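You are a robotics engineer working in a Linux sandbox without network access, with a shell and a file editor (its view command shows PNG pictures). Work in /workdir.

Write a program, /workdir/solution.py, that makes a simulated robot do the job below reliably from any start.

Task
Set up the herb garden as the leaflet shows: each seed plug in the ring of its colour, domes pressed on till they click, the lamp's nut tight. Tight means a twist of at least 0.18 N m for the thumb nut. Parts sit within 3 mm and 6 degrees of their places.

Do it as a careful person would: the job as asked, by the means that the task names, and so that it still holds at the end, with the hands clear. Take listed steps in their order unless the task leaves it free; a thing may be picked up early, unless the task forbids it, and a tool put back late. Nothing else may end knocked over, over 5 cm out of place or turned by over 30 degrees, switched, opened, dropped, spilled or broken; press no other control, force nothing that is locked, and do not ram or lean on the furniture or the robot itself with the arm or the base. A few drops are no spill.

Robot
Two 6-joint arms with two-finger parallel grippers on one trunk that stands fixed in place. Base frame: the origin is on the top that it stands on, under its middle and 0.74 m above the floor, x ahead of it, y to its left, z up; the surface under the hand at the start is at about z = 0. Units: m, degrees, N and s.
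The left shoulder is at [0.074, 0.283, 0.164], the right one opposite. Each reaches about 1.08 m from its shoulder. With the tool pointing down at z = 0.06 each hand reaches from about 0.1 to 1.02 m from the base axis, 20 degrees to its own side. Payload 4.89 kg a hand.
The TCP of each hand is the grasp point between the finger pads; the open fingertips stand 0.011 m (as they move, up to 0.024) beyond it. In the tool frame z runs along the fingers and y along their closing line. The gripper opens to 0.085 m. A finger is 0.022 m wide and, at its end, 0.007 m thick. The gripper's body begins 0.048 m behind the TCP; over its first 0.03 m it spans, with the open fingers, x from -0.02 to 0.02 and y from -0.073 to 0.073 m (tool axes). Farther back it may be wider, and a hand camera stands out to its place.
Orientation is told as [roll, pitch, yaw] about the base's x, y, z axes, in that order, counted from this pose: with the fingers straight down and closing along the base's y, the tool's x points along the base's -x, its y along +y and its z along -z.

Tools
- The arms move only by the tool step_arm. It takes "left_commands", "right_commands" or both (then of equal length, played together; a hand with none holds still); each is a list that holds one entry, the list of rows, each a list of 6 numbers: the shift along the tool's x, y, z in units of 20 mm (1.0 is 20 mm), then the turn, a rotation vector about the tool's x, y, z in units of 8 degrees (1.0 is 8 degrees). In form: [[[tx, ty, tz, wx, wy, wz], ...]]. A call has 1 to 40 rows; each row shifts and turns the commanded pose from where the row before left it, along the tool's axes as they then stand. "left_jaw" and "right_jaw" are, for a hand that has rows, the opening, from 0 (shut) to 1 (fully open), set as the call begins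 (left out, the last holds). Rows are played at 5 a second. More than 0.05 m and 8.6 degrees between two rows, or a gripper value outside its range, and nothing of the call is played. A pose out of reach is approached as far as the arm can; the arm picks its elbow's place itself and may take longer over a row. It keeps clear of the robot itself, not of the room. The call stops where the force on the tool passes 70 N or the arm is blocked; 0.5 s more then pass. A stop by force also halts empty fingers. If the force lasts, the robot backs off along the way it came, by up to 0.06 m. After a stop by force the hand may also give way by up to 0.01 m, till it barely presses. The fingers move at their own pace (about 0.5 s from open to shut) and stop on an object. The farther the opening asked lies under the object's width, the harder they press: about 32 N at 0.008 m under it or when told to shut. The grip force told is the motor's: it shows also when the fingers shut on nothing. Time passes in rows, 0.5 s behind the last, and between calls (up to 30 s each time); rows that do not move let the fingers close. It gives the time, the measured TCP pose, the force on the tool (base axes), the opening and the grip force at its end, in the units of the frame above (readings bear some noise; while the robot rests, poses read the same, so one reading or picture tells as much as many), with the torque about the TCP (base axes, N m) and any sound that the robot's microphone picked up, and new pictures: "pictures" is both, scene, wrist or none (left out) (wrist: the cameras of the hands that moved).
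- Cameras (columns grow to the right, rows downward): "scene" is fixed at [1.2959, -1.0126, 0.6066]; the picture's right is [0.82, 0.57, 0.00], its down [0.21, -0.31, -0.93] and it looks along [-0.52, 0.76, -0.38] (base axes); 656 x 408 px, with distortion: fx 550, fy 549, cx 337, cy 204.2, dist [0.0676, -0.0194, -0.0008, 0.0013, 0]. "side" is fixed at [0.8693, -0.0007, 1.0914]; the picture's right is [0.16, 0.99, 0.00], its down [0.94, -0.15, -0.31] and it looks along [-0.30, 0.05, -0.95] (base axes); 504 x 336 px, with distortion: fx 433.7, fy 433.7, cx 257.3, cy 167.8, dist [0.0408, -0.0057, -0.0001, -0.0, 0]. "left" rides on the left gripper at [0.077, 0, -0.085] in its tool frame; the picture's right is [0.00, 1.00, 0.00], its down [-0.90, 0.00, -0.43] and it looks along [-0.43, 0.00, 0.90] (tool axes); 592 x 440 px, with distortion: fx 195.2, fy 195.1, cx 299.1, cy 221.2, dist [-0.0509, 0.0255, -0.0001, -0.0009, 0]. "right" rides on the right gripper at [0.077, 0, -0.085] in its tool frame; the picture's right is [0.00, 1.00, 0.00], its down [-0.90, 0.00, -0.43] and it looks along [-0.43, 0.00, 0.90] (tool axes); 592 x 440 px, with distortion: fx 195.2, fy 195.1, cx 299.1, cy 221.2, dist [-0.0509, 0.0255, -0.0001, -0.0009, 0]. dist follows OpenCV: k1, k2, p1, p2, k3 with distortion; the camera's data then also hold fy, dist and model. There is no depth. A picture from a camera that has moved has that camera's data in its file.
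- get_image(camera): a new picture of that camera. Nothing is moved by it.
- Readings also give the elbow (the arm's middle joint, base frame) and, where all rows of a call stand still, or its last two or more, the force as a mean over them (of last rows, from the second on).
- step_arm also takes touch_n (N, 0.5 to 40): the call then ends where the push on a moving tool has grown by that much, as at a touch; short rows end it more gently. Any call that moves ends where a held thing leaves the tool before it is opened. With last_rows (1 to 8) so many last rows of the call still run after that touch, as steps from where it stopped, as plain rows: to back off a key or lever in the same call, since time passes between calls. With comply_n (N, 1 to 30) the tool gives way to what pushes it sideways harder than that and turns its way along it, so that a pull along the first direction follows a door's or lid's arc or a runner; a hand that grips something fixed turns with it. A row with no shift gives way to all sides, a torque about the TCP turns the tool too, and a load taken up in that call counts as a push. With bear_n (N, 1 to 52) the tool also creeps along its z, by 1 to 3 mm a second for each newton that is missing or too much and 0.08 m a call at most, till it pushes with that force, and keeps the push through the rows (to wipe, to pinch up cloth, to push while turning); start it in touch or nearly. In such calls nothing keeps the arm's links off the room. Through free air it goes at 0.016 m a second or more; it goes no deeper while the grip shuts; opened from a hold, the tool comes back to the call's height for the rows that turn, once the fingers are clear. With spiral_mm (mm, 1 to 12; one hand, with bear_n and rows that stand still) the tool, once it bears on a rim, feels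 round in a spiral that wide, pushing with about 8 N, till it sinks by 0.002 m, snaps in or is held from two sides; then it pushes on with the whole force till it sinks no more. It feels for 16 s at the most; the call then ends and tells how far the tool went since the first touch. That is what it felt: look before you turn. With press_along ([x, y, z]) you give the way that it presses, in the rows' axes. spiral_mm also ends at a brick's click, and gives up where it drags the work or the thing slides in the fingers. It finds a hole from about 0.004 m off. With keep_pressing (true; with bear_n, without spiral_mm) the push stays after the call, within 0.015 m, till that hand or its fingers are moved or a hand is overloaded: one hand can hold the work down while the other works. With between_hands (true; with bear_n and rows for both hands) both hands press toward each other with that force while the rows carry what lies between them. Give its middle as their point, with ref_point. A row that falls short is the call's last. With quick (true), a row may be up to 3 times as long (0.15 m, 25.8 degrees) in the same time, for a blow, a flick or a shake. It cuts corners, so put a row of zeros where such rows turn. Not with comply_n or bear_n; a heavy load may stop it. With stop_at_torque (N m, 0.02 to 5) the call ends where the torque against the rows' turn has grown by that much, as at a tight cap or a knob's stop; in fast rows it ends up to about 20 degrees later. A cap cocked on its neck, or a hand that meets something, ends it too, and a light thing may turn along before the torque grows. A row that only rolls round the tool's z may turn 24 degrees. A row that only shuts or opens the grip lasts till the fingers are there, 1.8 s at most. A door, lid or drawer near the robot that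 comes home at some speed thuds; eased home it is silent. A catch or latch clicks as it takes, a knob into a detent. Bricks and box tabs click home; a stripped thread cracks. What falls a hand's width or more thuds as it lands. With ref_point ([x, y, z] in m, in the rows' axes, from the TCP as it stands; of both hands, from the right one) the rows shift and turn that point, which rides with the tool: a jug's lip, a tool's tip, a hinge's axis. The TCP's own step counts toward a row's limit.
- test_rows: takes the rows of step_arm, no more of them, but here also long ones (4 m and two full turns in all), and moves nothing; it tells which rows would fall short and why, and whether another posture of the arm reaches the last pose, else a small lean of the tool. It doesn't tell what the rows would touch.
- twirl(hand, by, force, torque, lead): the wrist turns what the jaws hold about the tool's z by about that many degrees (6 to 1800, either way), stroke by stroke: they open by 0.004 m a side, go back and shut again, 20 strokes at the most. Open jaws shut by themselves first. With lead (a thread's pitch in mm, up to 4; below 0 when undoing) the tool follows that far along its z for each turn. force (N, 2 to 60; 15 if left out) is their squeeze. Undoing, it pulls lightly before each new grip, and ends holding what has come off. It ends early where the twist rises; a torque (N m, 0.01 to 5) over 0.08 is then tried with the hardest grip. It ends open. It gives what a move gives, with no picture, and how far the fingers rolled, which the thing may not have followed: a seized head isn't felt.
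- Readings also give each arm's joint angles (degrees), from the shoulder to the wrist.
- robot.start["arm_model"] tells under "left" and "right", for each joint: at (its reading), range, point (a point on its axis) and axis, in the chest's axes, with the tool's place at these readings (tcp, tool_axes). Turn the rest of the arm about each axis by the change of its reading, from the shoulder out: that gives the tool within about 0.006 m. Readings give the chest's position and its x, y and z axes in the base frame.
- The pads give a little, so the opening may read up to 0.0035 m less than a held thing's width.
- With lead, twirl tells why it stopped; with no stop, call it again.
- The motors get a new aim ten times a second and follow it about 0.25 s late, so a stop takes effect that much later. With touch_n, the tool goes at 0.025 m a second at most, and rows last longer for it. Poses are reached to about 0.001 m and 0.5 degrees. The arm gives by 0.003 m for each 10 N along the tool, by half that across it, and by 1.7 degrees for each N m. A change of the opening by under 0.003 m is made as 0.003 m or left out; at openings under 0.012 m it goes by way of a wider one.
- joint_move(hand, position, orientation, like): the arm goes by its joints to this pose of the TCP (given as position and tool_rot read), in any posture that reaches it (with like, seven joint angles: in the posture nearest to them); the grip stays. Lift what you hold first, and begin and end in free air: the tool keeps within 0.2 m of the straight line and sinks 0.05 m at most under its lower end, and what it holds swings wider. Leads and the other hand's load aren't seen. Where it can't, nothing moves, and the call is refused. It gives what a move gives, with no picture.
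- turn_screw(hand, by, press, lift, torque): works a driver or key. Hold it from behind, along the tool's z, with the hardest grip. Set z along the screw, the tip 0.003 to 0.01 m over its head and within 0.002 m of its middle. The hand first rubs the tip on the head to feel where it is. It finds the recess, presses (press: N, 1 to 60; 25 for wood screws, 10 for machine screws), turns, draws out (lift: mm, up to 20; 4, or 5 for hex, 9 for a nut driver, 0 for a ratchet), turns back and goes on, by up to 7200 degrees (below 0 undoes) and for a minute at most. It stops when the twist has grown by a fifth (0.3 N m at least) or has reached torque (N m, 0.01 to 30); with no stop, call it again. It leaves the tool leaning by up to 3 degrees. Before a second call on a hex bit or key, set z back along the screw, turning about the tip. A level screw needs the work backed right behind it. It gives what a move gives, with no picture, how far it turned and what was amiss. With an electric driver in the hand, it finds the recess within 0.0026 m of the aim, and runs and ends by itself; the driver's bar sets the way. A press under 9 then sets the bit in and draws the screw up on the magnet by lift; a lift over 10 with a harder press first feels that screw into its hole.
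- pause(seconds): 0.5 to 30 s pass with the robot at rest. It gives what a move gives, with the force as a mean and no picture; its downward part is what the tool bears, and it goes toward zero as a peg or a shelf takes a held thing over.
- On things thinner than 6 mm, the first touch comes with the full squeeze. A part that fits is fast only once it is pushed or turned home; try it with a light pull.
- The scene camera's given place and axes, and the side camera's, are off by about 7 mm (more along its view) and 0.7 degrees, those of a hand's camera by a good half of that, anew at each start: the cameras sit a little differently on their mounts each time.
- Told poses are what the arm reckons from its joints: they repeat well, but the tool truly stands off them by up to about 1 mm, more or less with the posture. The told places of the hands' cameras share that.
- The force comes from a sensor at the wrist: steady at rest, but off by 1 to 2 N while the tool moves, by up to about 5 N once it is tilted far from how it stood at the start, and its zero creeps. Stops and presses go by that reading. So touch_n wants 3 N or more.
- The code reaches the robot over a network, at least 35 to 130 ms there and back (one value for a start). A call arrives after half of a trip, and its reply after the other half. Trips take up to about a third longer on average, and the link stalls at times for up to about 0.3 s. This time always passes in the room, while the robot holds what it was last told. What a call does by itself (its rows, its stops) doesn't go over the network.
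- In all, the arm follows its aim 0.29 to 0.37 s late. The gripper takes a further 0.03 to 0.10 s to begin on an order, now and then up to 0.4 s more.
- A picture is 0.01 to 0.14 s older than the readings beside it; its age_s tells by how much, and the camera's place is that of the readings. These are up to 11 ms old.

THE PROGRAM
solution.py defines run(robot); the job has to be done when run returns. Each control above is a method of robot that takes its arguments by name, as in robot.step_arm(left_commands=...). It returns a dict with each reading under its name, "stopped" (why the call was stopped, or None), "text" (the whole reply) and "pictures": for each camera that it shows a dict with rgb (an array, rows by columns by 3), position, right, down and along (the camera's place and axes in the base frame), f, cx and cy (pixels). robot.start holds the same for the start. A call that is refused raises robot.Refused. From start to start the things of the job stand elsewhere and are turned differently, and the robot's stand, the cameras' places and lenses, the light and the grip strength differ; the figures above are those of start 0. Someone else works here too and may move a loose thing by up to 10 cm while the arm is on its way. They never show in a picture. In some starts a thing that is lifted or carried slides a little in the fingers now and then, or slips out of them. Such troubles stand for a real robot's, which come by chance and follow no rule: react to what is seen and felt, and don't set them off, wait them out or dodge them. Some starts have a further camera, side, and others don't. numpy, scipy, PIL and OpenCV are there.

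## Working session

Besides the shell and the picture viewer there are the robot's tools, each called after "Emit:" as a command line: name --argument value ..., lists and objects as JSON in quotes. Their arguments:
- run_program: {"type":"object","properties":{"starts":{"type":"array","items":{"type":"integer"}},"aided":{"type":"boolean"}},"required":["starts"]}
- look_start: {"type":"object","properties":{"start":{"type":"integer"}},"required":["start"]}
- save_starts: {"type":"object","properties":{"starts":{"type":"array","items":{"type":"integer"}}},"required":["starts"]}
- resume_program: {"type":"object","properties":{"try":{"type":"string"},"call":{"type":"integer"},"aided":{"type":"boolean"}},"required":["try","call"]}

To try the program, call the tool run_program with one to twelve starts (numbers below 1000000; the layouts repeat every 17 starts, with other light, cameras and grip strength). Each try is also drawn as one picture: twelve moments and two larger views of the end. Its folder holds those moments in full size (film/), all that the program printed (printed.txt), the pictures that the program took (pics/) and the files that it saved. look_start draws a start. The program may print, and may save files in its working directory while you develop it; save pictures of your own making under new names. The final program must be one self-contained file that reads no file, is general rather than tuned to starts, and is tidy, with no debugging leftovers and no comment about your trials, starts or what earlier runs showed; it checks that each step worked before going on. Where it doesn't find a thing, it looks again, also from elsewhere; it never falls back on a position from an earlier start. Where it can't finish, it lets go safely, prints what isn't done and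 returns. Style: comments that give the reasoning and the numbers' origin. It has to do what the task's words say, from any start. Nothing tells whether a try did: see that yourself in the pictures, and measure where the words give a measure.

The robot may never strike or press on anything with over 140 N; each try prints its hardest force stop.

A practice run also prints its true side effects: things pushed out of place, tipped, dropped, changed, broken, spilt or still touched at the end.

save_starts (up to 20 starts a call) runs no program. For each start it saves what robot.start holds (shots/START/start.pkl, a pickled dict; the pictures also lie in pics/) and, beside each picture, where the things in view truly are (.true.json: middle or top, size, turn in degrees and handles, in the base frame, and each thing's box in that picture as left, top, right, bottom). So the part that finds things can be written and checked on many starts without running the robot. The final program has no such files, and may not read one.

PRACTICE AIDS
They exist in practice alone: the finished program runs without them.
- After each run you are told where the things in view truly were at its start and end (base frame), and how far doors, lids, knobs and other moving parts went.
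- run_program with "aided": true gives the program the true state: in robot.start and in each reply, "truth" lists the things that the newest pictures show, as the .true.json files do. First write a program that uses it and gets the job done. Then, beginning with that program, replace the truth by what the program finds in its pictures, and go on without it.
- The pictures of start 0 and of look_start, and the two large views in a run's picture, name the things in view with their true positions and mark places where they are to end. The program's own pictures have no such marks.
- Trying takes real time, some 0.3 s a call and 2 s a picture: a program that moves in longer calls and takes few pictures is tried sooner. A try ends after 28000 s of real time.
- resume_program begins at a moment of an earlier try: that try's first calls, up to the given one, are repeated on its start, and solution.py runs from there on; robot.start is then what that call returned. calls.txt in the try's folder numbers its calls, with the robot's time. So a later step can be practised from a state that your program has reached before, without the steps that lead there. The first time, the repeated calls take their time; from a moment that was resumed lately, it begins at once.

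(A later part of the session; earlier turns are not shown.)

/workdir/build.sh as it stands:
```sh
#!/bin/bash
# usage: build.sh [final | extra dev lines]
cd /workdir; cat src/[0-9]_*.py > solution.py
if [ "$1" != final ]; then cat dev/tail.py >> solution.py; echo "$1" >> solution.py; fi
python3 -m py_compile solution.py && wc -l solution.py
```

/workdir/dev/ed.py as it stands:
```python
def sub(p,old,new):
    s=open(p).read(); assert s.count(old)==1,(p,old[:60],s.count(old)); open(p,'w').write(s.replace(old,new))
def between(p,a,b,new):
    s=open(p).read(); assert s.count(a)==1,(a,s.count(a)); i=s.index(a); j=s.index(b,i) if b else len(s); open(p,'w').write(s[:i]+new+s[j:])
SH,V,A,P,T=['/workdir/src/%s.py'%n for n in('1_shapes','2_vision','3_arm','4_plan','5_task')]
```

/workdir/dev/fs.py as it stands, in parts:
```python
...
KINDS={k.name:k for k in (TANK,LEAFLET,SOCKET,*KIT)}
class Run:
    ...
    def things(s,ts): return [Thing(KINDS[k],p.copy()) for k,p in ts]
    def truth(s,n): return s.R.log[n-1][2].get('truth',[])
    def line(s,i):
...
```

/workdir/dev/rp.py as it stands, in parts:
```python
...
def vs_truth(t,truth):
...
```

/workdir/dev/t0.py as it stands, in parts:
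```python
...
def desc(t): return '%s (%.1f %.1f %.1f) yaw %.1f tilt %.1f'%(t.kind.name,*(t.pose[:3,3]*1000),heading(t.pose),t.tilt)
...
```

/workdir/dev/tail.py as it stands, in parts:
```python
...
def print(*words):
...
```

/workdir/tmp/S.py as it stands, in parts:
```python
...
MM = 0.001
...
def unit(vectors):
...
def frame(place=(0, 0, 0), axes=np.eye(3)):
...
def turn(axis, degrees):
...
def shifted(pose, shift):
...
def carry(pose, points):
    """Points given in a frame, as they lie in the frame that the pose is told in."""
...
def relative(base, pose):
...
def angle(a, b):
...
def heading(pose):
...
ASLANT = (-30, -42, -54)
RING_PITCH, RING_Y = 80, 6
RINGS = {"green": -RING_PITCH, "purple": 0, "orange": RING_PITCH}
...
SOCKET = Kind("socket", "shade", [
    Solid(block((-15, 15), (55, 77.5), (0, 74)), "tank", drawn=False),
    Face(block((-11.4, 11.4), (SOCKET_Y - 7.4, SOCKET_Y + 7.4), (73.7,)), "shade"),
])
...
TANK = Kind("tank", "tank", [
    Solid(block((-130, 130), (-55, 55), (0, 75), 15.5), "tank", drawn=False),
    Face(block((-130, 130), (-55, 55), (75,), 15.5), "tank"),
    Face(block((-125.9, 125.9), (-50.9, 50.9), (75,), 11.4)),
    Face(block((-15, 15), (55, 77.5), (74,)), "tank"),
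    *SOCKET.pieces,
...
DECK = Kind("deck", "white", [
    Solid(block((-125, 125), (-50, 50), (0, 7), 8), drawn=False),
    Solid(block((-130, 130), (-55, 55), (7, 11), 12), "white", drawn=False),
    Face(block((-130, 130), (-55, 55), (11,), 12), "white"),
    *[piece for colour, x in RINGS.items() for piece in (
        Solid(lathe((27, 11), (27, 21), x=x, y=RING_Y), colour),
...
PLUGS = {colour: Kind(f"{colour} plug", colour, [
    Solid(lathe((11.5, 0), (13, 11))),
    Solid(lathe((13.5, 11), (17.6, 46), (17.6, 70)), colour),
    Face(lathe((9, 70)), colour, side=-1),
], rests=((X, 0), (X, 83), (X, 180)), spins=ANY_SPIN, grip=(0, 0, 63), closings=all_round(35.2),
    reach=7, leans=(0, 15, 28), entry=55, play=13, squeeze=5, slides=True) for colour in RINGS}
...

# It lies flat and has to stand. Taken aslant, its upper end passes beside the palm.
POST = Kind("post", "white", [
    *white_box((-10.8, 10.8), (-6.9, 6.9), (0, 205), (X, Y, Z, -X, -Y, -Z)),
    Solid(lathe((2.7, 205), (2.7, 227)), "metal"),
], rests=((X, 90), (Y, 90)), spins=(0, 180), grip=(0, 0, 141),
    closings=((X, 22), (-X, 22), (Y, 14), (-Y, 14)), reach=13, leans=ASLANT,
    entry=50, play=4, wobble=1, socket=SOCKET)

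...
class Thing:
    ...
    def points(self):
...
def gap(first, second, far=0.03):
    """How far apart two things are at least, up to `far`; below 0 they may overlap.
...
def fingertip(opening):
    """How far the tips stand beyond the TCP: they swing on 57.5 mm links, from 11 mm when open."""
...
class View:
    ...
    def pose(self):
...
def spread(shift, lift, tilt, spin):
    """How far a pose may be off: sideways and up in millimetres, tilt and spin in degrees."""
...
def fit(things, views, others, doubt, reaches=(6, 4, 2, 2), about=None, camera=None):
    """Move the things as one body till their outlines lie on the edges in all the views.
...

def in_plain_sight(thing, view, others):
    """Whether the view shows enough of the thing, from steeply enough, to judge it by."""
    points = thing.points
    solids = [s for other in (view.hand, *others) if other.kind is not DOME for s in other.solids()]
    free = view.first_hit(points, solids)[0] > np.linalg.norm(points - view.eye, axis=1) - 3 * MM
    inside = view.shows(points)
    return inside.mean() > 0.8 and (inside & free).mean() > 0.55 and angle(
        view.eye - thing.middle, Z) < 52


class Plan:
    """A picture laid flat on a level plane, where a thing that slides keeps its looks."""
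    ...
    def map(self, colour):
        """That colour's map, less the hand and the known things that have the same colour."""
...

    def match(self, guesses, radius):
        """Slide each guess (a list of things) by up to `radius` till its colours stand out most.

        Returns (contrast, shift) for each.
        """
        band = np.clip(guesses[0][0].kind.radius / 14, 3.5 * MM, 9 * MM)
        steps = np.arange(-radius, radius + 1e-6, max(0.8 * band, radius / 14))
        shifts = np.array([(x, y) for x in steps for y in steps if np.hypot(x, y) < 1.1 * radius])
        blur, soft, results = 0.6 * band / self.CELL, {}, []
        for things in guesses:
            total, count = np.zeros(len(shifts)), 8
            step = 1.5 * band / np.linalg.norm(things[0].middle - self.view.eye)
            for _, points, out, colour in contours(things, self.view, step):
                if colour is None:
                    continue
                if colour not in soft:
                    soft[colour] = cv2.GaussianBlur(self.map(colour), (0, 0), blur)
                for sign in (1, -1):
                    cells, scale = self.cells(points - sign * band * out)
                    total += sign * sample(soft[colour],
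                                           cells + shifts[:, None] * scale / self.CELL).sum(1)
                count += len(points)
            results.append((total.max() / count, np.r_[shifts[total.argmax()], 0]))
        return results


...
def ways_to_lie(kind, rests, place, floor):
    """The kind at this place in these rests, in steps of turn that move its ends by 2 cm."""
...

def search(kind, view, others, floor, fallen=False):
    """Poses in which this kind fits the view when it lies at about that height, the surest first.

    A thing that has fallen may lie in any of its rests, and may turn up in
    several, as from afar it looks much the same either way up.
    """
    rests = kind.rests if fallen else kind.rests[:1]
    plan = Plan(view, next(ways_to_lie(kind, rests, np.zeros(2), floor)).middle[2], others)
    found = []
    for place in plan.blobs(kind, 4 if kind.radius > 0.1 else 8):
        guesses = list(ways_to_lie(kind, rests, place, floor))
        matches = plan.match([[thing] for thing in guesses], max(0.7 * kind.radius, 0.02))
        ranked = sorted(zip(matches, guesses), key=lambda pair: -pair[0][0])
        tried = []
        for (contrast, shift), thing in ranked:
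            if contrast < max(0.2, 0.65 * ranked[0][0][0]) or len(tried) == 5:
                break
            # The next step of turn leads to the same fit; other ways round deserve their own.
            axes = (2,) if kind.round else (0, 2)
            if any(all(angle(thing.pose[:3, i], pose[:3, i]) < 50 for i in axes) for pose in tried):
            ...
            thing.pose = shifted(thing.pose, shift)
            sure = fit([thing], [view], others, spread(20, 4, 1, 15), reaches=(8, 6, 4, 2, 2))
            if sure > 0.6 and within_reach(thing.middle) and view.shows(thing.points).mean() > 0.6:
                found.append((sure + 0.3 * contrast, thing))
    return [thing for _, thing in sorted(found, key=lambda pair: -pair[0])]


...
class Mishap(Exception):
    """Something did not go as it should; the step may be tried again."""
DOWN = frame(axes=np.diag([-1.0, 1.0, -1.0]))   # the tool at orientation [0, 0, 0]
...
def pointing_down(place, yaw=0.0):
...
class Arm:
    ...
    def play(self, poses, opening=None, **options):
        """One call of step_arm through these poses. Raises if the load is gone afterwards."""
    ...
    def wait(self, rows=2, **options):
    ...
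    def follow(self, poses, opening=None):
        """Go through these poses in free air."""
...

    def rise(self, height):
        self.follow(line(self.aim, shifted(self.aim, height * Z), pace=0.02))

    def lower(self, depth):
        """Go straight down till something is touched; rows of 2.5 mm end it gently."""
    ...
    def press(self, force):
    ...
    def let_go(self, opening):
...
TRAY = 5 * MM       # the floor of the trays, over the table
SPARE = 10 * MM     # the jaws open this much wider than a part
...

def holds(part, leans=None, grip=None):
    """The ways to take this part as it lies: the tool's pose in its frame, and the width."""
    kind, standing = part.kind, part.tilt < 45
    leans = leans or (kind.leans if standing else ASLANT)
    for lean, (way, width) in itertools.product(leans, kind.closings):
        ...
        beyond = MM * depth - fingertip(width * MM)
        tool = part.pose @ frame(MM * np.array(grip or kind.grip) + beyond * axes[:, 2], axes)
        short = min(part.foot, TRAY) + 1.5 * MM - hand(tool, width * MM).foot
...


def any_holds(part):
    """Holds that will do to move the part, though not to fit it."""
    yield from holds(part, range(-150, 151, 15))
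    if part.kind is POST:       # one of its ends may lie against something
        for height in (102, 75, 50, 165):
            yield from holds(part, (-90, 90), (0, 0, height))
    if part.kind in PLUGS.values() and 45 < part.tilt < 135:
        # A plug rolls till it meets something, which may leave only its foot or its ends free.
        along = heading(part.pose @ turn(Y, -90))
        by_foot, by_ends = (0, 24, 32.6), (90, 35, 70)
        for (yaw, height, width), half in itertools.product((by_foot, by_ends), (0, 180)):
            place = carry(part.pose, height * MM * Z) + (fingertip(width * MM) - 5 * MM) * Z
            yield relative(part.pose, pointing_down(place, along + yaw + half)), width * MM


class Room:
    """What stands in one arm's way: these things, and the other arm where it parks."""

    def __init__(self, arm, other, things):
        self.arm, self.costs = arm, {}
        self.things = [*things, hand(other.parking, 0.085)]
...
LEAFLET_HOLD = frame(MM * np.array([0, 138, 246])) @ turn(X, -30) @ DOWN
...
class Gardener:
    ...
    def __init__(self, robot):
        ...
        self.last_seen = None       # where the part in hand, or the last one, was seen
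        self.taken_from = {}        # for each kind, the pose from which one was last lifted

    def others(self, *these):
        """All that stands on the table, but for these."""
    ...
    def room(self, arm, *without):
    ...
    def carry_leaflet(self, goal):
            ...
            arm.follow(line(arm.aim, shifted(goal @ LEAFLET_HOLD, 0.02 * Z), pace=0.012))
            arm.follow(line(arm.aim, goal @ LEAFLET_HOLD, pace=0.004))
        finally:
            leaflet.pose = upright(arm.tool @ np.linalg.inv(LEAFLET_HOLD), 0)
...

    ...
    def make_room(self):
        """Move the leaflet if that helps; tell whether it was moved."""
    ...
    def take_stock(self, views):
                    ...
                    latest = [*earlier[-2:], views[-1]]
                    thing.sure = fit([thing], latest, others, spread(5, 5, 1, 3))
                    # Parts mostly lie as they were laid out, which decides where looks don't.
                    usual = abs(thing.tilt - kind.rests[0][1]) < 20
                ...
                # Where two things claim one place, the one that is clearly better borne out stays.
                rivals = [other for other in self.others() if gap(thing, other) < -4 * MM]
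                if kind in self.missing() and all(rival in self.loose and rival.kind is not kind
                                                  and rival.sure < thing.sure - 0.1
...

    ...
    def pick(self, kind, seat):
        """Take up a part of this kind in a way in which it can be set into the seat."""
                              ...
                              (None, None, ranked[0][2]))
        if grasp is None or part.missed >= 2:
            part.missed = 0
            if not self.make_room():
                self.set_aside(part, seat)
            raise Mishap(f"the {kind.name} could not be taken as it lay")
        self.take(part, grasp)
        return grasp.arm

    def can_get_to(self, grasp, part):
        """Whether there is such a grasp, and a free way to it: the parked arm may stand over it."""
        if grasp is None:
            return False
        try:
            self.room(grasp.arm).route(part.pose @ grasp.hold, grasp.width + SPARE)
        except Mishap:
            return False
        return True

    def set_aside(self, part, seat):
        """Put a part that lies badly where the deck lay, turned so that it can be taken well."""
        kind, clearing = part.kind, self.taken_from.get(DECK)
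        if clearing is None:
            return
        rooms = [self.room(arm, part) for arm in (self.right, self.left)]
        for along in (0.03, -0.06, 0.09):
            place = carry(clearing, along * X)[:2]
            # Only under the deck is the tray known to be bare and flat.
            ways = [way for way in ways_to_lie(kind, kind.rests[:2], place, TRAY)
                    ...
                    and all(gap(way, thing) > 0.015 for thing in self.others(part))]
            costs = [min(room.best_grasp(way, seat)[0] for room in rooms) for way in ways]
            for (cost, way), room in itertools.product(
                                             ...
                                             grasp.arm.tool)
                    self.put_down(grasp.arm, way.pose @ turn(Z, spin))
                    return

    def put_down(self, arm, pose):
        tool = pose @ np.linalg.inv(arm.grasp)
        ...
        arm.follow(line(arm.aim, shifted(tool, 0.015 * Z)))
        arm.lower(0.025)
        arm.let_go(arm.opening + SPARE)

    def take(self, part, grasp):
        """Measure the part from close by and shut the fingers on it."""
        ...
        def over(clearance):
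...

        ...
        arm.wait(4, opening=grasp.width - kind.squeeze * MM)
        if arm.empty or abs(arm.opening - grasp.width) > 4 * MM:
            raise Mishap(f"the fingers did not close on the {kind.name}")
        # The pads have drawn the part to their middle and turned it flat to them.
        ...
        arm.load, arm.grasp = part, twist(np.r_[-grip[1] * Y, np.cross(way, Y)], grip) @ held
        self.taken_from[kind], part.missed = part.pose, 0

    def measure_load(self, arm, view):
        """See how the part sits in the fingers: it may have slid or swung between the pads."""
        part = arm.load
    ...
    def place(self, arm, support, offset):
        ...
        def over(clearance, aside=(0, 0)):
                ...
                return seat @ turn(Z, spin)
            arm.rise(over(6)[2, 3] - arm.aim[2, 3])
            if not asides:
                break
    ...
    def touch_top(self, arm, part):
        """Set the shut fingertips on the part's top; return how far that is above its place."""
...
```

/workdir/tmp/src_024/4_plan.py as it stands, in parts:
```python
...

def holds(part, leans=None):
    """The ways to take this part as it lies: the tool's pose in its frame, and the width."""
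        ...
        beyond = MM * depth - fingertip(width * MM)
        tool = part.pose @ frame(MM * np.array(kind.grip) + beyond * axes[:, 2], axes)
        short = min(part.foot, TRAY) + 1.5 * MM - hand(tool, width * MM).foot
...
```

View /workdir/tmp/a.png

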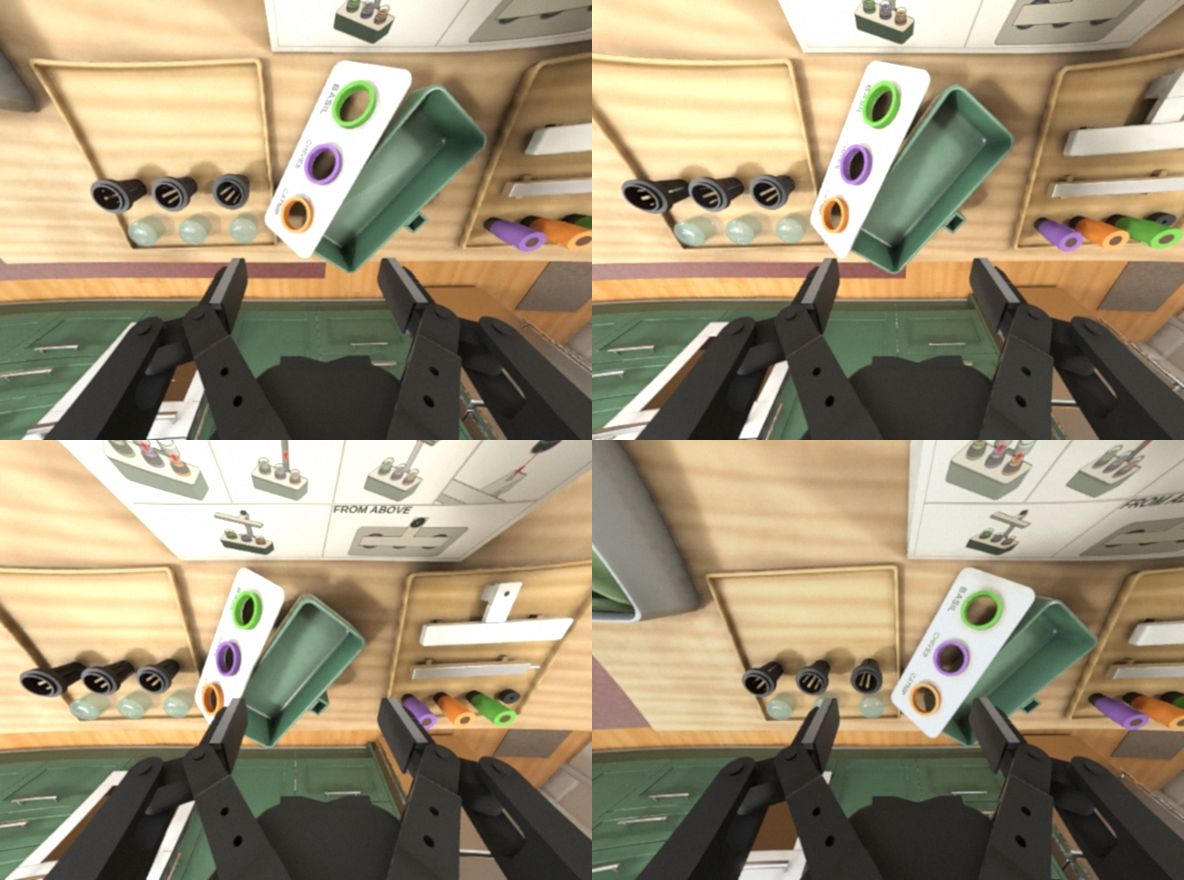

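```bash
cd /workdir && rm -rf tmp/src_025 && cp -r src tmp/src_025 && cat > /tmp/e4.py <<'EOF'
import sys; sys.path.insert(0,'/workdir/dev')
from ed import *
sub(SH,'''], rests=((X, 90), (Y, 90)), spins=(0, 180), grip=(0, 0, 141),
    closings=((X, 22), (-X, 22), (Y, 14), (-Y, 14)), reach=13, leans=ASLANT,
    entry=50, play=4, wobble=1, socket=SOCKET)''','''], rests=tuple((axis, tilt) for tilt in (90, 65, 115) for axis in (X, Y)), spins=(0, 180),
    grip=(0, 0, 141), closings=((X, 22), (-X, 22), (Y, 14), (-Y, 14)), reach=13, leans=ASLANT,
    entry=50, play=4, wobble=1, socket=SOCKET)''')
sub(SH,"# It lies flat and has to stand. Taken aslant, its upper end passes beside the palm.",
       "# It lies flat and has to stand. Taken aslant, its upper end passes beside the palm.\n# After a fall, either end may lie on the garden, which tilts it by about 25 degrees.")
sub(V,'''def in_plain_sight(''','''def fit_propped(thing, views, others):
    """Fit a long part that has fallen, and may lie at any height and slope on other things."""
    return fit([thing], views, others, spread(15, 15, 10, 3), (8, 6, 4, 2, 2),
               about=frame(thing.middle, thing.pose[:3, :3]))


def in_plain_sight(''')
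sub(V,'''    def match(self, guesses, radius):''','''    def rays_to_rings(self, colour):
        """Rays to the middles of the patches that may be the deck's ring, which is 54 mm wide."""
        patches = cv2.connectedComponentsWithStats((self.map(colour) > 0.4).astype(np.uint8))[2]
        middles = [self.corner + self.CELL * (patch[:2] + (patch[2:4] - 1) / 2)
                   for patch in patches if 0.03 < self.CELL * patch[2:4].max() < 0.09]
        return [unit(np.r_[middle, self.height] - self.view.eye) for middle in middles]

    def match(self, guesses, radius):''')
sub(V,'''def search(kind, view, others, floor, fallen=False):''','''def search_fallen_deck(view, others):
    """Poses of a deck that lies anyhow, rings up, the surest first.

    Three rays to rings that are evenly spaced on a line fix that line. Only
    the roll about it has to be tried out.
    """
    plan, found = Plan(view, 0.05, others), []
    for first, middle, last in itertools.product(*map(plan.rays_to_rings, RINGS)):
        near, far = np.linalg.lstsq(np.c_[first, last], 2 * middle, rcond=None)[0]
        row = far * last - near * first
        place = view.eye + middle * 2 * RING_PITCH * MM / np.linalg.norm(row)
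        if angle(near * first + far * last, middle) < 2 and -0.02 < place[2] < 0.13:
            level = unit(np.cross(Z, row))
            line_of_rings = frame(place, np.c_[unit(row), level, np.cross(unit(row), level)])
            for roll in range(-60, 61, 15):
                deck = Thing(DECK, line_of_rings @ turn(X, roll) @ frame(-MM * np.array(DECK.grip)))
                found.append((fit_propped(deck, [view], others), deck))
    return [deck for sure, deck in sorted(found, key=lambda pair: -pair[0])[:3] if sure > 0.6]


def search(kind, view, others, floor, fallen=False):''')
sub(V,'''    rests = kind.rests if fallen else kind.rests[:1]
''','''    if fallen and kind is DECK and (decks := search_fallen_deck(view, others)):
        return decks
    rests = kind.rests if fallen else kind.rests[:1]
''')
sub(V,'''reaches=(8, 6, 4, 2, 2))
            if sure > 0.6''','''reaches=(8, 6, 4, 2, 2))
            if fallen and kind is POST:
                sure = fit_propped(thing, [view], others)
            if sure > 0.6''')
sub(T,'''                    thing.sure = fit([thing], latest, others, spread(5, 5, 1, 3))
''','''                    if kind in self.fallen & {DECK, POST}:
                        fit_propped(thing, latest, others)
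                    thing.sure = fit([thing], latest, others, spread(5, 5, 1, 3))
''')
sub(T,'''                rivals = [other for other in self.others() if gap(thing, other) < -4 * MM]
''','''                # The tank, though, is hollow.
                rivals = [other for other in self.others() if gap(thing, other) < -4 * MM
                          and (kind, other.kind) != (DECK, TANK)]
''')
sub(P,"    kind, standing = part.kind, part.tilt < 45\n","    kind, standing = part.kind, part.tilt < 45 or part.kind is DECK\n")
sub(P,"def holds(part, leans=None, grip=None):","def holds(part, leans=None):")
sub(P,"np.array(grip or kind.grip)","np.array(kind.grip)")
between(P,"def any_holds(part):","class Room:",'''def any_holds(part):
    """Holds that will do to move the part, though not to fit it.

    Among them are pinches from straight above: (turn from across the part, place on it, width).
    """
    if part.kind is POST:
        # Near its middle it hangs level, and the diagonal's width allows for any roll.
        pinches = [(0, height, 26) for height in (102, 75, 130, 50)]
    else:
        yield from holds(part, range(-150, 151, 15))
        # A plug rolls till it meets something, which may leave only its foot or its ends free.
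        lying_plug = part.kind in PLUGS.values() and 45 < part.tilt < 135
        pinches = [(0, 24, 32.6), (90, 35, 70)] if lying_plug else []
    along = heading(part.pose @ turn(Y, -90))
    for (yaw, height, width), half in itertools.product(pinches, (0, 180)):
        place = carry(part.pose, height * MM * Z) + (fingertip(width * MM) - 5 * MM) * Z
        yield relative(part.pose, pointing_down(place, along + yaw + half)), width * MM


''')
# re-laying
sub(T,'''        if grasp is None or part.missed >= 2:
            part.missed = 0
            if not self.make_room():
                self.set_aside(part, seat)
            raise Mishap(f"the {kind.name} could not be taken as it lay")
        self.take(part, grasp)
        return grasp.arm
''','''        if grasp is None or part.missed >= 2:
            part.missed = 0
            if not self.make_room():
                self.set_aside(part, seat)
            raise Mishap(f"the {kind.name} could not be taken as it lay")
        # How a dropped post slopes and rolls is hard to see, and the socket forgives only 2 degrees.
        if kind is POST and kind in self.taken_from and not self.on_bare_tray(part):
            if self.set_aside(part, seat):
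                return self.pick(kind, seat)
        self.take(part, grasp)
        if abs(grasp.arm.opening - grasp.width) > 3.5 * MM:
            raise Mishap(f"the {kind.name} sits askew in the fingers")
        return grasp.arm

    def on_bare_tray(self, part):
        """Whether it lies where the deck lay: only there is the tray known to be bare and flat."""
        footprint = carry(relative(self.clearing, part.pose), part.kind.points)[:, :2]
        return (abs(footprint) < DECK.points.max(0)[:2] + 0.01).all()
''')
between(T,'''    def set_aside(self, part, seat):''','''            costs = [min(room''','''    def set_aside(self, part, seat):
        """Lay a part on the bare tray, turned so that it can be taken well; tell if it was done."""
        kind, rooms = part.kind, [self.room(arm, part) for arm in (self.right, self.left)]
        for along in (0.03, -0.06, 0.09, 0) if "deck" in self.built else ():
            place = carry(self.clearing, along * X)[:2]
            ways = [way for way in ways_to_lie(kind, kind.rests[:2], place, TRAY)
                    if self.on_bare_tray(way)
                    and all(gap(way, thing) > 0.015 for thing in self.others(part))]
''')
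sub(T,'''                    self.put_down(grasp.arm, way.pose @ turn(Z, spin))
                    return
''','''                    self.put_down(grasp.arm, way.pose @ turn(Z, spin))
                    return True
        return False
''')
sub(T,"        if arm.empty or abs(arm.opening - grasp.width) > 4 * MM:\n","        if arm.empty:\n")
sub(T,'''        self.taken_from[kind], part.missed = part.pose, 0
''','''        self.taken_from[kind], part.missed = part.pose, 0
        if self.clearing is None:
            self.clearing = part.pose
''')
sub(T,'''        self.taken_from = {} ''','''        self.clearing = None        # where the deck lay, the first part to be lifted
        self.taken_from = {} ''')
# wedge guard
sub(A,'''    def rise(self, height):
        self.follow(line(self.aim, shifted(self.aim, height * Z), pace=0.02))

''','''    def draw_out(self, height):
        """Lift the load out of its seat; False if it is wedged. The garden weighs some 12 N."""
        self.play(line(self.aim, shifted(self.aim, height * Z), pace=0.005), touch_n=7)
        self.wait()
        return self.force[2] - self.unloaded > -4

''')
sub(T,'''            arm.rise(over(6)[2, 3] - arm.aim[2, 3])
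''','''            if not arm.draw_out(over(6)[2, 3] - arm.aim[2, 3]):
                # Pulling harder would lift the garden. Once it is let go, it straightens.
                arm.let_go(arm.opening + SPARE)
                if kind.socket:
                    self.touch_top(arm, part)
                    arm.press(25)
                return seat @ turn(Z, spin)
''')
sub(T,"            arm.follow(line(arm.aim, goal @ LEAFLET_HOLD, pace=0.004))\n","            arm.lower(0.025)\n")
EOF
python3 /tmp/e4.py && ./build.sh "" && cd dev && cat > q24.py <<'EOF'
"""search + two-view fit for a fallen part in stored views: q24.py RUN kind n1 n2 ..."""
from fs import *
r=Run(sys.argv[1]); kind=KINDS[sys.argv[2]]; ns=list(map(int,sys.argv[3:]))
f=[f for f in r.fits if f['who']=='forget_moved' and f['n']<=ns[-1]][-1]
O=[t for t in r.things(f['others'])+r.things(f['before']) if t.kind is not kind]
mounts={}
for g in r.fits:
    for v in g['views']:
        if v[0]<=ns[0]: mounts[list(r.R.log[v[0]-1][2]['pictures'])[0]]=v[3]
def view(n):
    side=list(r.R.log[n-1][2]['pictures'])[0]; rep=r.R.log[n-2][2]
    tool=frame(rep[side+'_position'],Rotation.from_euler('xyz',rep[side+'_tool_rot'],degrees=True).as_matrix())@DOWN
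    return r.view((n,tool,rep[side+'_width'],mounts[side]))
V=[view(n) for n in ns]
for i in range(1,len(V)):
    t0=time.time(); res=S.search(kind,V[i],O,TRAY,True); print('view',ns[i],len(res),'%.1fs'%(time.time()-t0))
    for t in res[:3]:
        a=desc(t); E=[v for v in V[:i] if in_plain_sight(t,v,O)][-2:]+[V[i]]; S.fit_propped(t,E,O); s=S.fit([t],E,O,spread(5,5,1,3))
        print('   ',a,'-> %.2f'%s,len(E),desc(t),vs_truth(t,r.truth(ns[i])))
EOF
python3 q24.py 025_start1016 deck 59 61 63 65; python3 q24.py 025_start1028 post 248 250; python3 q24.py 025_start1024 post 248 250;  python3 q24.py 024_start1016 deck 52 54 56
```

```text
1918 solution.py
view 61 3 0.7s
    deck (456.8 -145.8 43.7) yaw -25.7 tilt 42.9 -> 0.89 2 deck (456.0 -145.9 43.1) yaw -25.6 tilt 43.0  err [0.4, -0.1, 0.7] true yaw -26 tilt 44
    deck (456.8 -145.8 43.6) yaw -25.7 tilt 43.0 -> 0.89 2 deck (456.0 -145.9 43.1) yaw -25.6 tilt 43.0  err [0.3, -0.1, 0.8] true yaw -26 tilt 44
    deck (456.3 -146.5 43.4) yaw -25.6 tilt 43.6 -> 0.89 2 deck (456.0 -145.9 43.1) yaw -25.6 tilt 43.0  err [0.3, -0.1, 0.7] true yaw -26 tilt 44
view 63 3 0.7s
    deck (456.4 -145.4 44.9) yaw -25.8 tilt 43.8 -> 0.82 3 deck (456.2 -145.9 43.4) yaw -25.7 tilt 43.2  err [0.5, -0.1, 1.0] true yaw -26 tilt 44
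    deck (456.4 -145.4 45.0) yaw -25.8 tilt 43.8 -> 0.82 3 deck (456.2 -145.9 43.4) yaw -25.7 tilt 43.2  err [0.5, -0.1, 1.1] true yaw -26 tilt 44
    deck (456.3 -145.4 45.1) yaw -25.8 tilt 43.9 -> 0.82 3 deck (456.2 -145.9 43.4) yaw -25.7 tilt 43.2  err [0.5, -0.1, 1.1] true yaw -26 tilt 44
view 65 3 0.7s
    deck (454.7 -144.5 42.5) yaw -25.9 tilt 43.1 -> 0.75 3 deck (456.0 -145.5 43.5) yaw -25.7 tilt 43.2  err [0.4, 0.3, 1.1] true yaw -26 tilt 44
    deck (454.8 -144.5 42.4) yaw -25.9 tilt 43.0 -> 0.75 3 deck (456.0 -145.5 43.5) yaw -25.7 tilt 43.2  err [0.4, 0.3, 1.1] true yaw -26 tilt 44
    deck (455.0 -144.2 41.6) yaw -25.9 tilt 42.5 -> 0.75 3 deck (456.0 -145.5 43.5) yaw -25.7 tilt 43.1  err [0.4, 0.3, 1.1] true yaw -26 tilt 44
view 250 7 2.3s
    post (517.4 91.7 30.9) yaw -119.8 tilt 93.2 -> 0.84 2 post (520.0 90.5 13.3) yaw 65.9 tilt 88.5  err [1.9, 1.1, -6.7] true yaw 94 tilt 87
    post (519.9 90.4 11.9) yaw 71.7 tilt 76.2 -> 0.90 2 post (520.3 90.6 11.8) yaw 57.8 tilt 87.2  err [1.9, 1.1, -5.6] true yaw 94 tilt 87
    post (519.9 90.6 12.3) yaw 72.1 tilt 75.3 -> 0.91 2 post (520.3 90.6 11.7) yaw 58.6 tilt 87.1  err [1.9, 1.1, -5.6] true yaw 94 tilt 87
view 250 5 2.3s
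    post (576.0 124.1 31.8) yaw -167.1 tilt 94.0 -> 0.93 2 post (575.5 123.0 24.5) yaw -167.9 tilt 92.9  err [1.9, 1.5, -4.2] true yaw 12 tilt 93
    post (530.4 323.3 16.9) yaw 12.9 tilt 85.5 -> 0.55 2 post (531.1 322.1 -3.1) yaw 11.6 tilt 85.0  err [8.2, -20.1, -16.2] true yaw 12 tilt 93
    post (581.4 116.7 0.1) yaw 103.7 tilt 62.2 -> 0.38 2 post (581.7 119.4 -5.4) yaw 98.1 tilt 78.6  err [5.5, -5.0, -6.0] true yaw 12 tilt 93
view 54 3 0.7s
    deck (402.0 -356.1 11.6) yaw 81.8 tilt 2.8 -> 0.82 2 deck (401.8 -356.2 11.7) yaw 81.8 tilt 2.7  err [0.0, -0.6, 0.2] true yaw 81 tilt 4
    deck (402.0 -356.1 11.6) yaw 81.8 tilt 2.8 -> 0.83 2 deck (401.8 -356.2 11.7) yaw 81.8 tilt 2.7  err [0.0, -0.6, 0.2] true yaw 81 tilt 4
    deck (402.0 -356.1 11.7) yaw 81.8 tilt 2.8 -> 0.82 2 deck (401.8 -356.2 11.7) yaw 81.8 tilt 2.7  err [0.0, -0.6, 0.2] true yaw 81 tilt 4
view 56 3 0.6s
    deck (402.0 -354.8 13.1) yaw 81.8 tilt 2.1 -> 0.73 3 deck (401.9 -356.0 12.2) yaw 81.8 tilt 2.7  err [0.1, -0.4, 0.7] true yaw 81 tilt 4
    deck (401.6 -355.1 13.7) yaw 81.9 tilt 2.7 -> 0.73 3 deck (401.9 -356.0 12.2) yaw 81.8 tilt 2.7  err [0.1, -0.4, 0.7] true yaw 81 tilt 4
    deck (401.6 -355.1 13.6) yaw 81.9 tilt 2.7 -> 0.72 3 deck (401.9 -356.0 12.2) yaw 81.8 tilt 2.7  err [0.1, -0.5, 0.7] true yaw 81 tilt 4
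```

```bash
cd /workdir; ls; wc -l src/*.py; cat build.sh; cat dev/mkhook.py; awk 'length>100' src/*.py
```

```text
__pycache__
build.sh
dev
pics
runs
shots
solution.py
src
start0
tmp
  348 src/1_shapes.py
  449 src/2_vision.py
  212 src/3_arm.py
  156 src/4_plan.py
  678 src/5_task.py
 1843 total
#!/bin/bash
# usage: build.sh [final | extra dev lines]
cd /workdir; cat src/[0-9]_*.py > solution.py
if [ "$1" != final ]; then cat dev/tail.py >> solution.py; echo "$1" >> solution.py; fi
python3 -m py_compile solution.py && wc -l solution.py
import pickle,sys
plan=eval(sys.argv[1])
table={tuple(round(float(x),4) for x in pickle.load(open(f'/workdir/shots/{s}/start.pkl','rb'))['left_position']):v for s,v in plan.items()}
print('''
_DROPS = %r
_take = Gardener.take
def _dropping(self, part, grasp):
    _take(self, part, grasp)
    todo = _DROPS.get(tuple(round(float(x), 4) for x in self.robot.start["left_position"]), {})
    if part.kind.name in todo:
        height, tilt = todo.pop(part.kind.name)
        arm = grasp.arm
        arm.rise(height)
        arm.follow(line(arm.aim, arm.aim @ turn(Y, tilt)))
        print("test drop of the", part.kind.name, height, tilt)
        for jaw in (min(1, (grasp.width + 0.012) / 0.085), arm.asked / 0.085):
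            self.robot.step_arm(**{arm.side + "_commands": [[[0] * 6] * 3], arm.side + "_jaw": jaw})
        arm.wait(1)
Gardener.take = _dropping
TRIES = 5
''' % table)
        # How a dropped post slopes and rolls is hard to see, and the socket forgives only 2 degrees.
```

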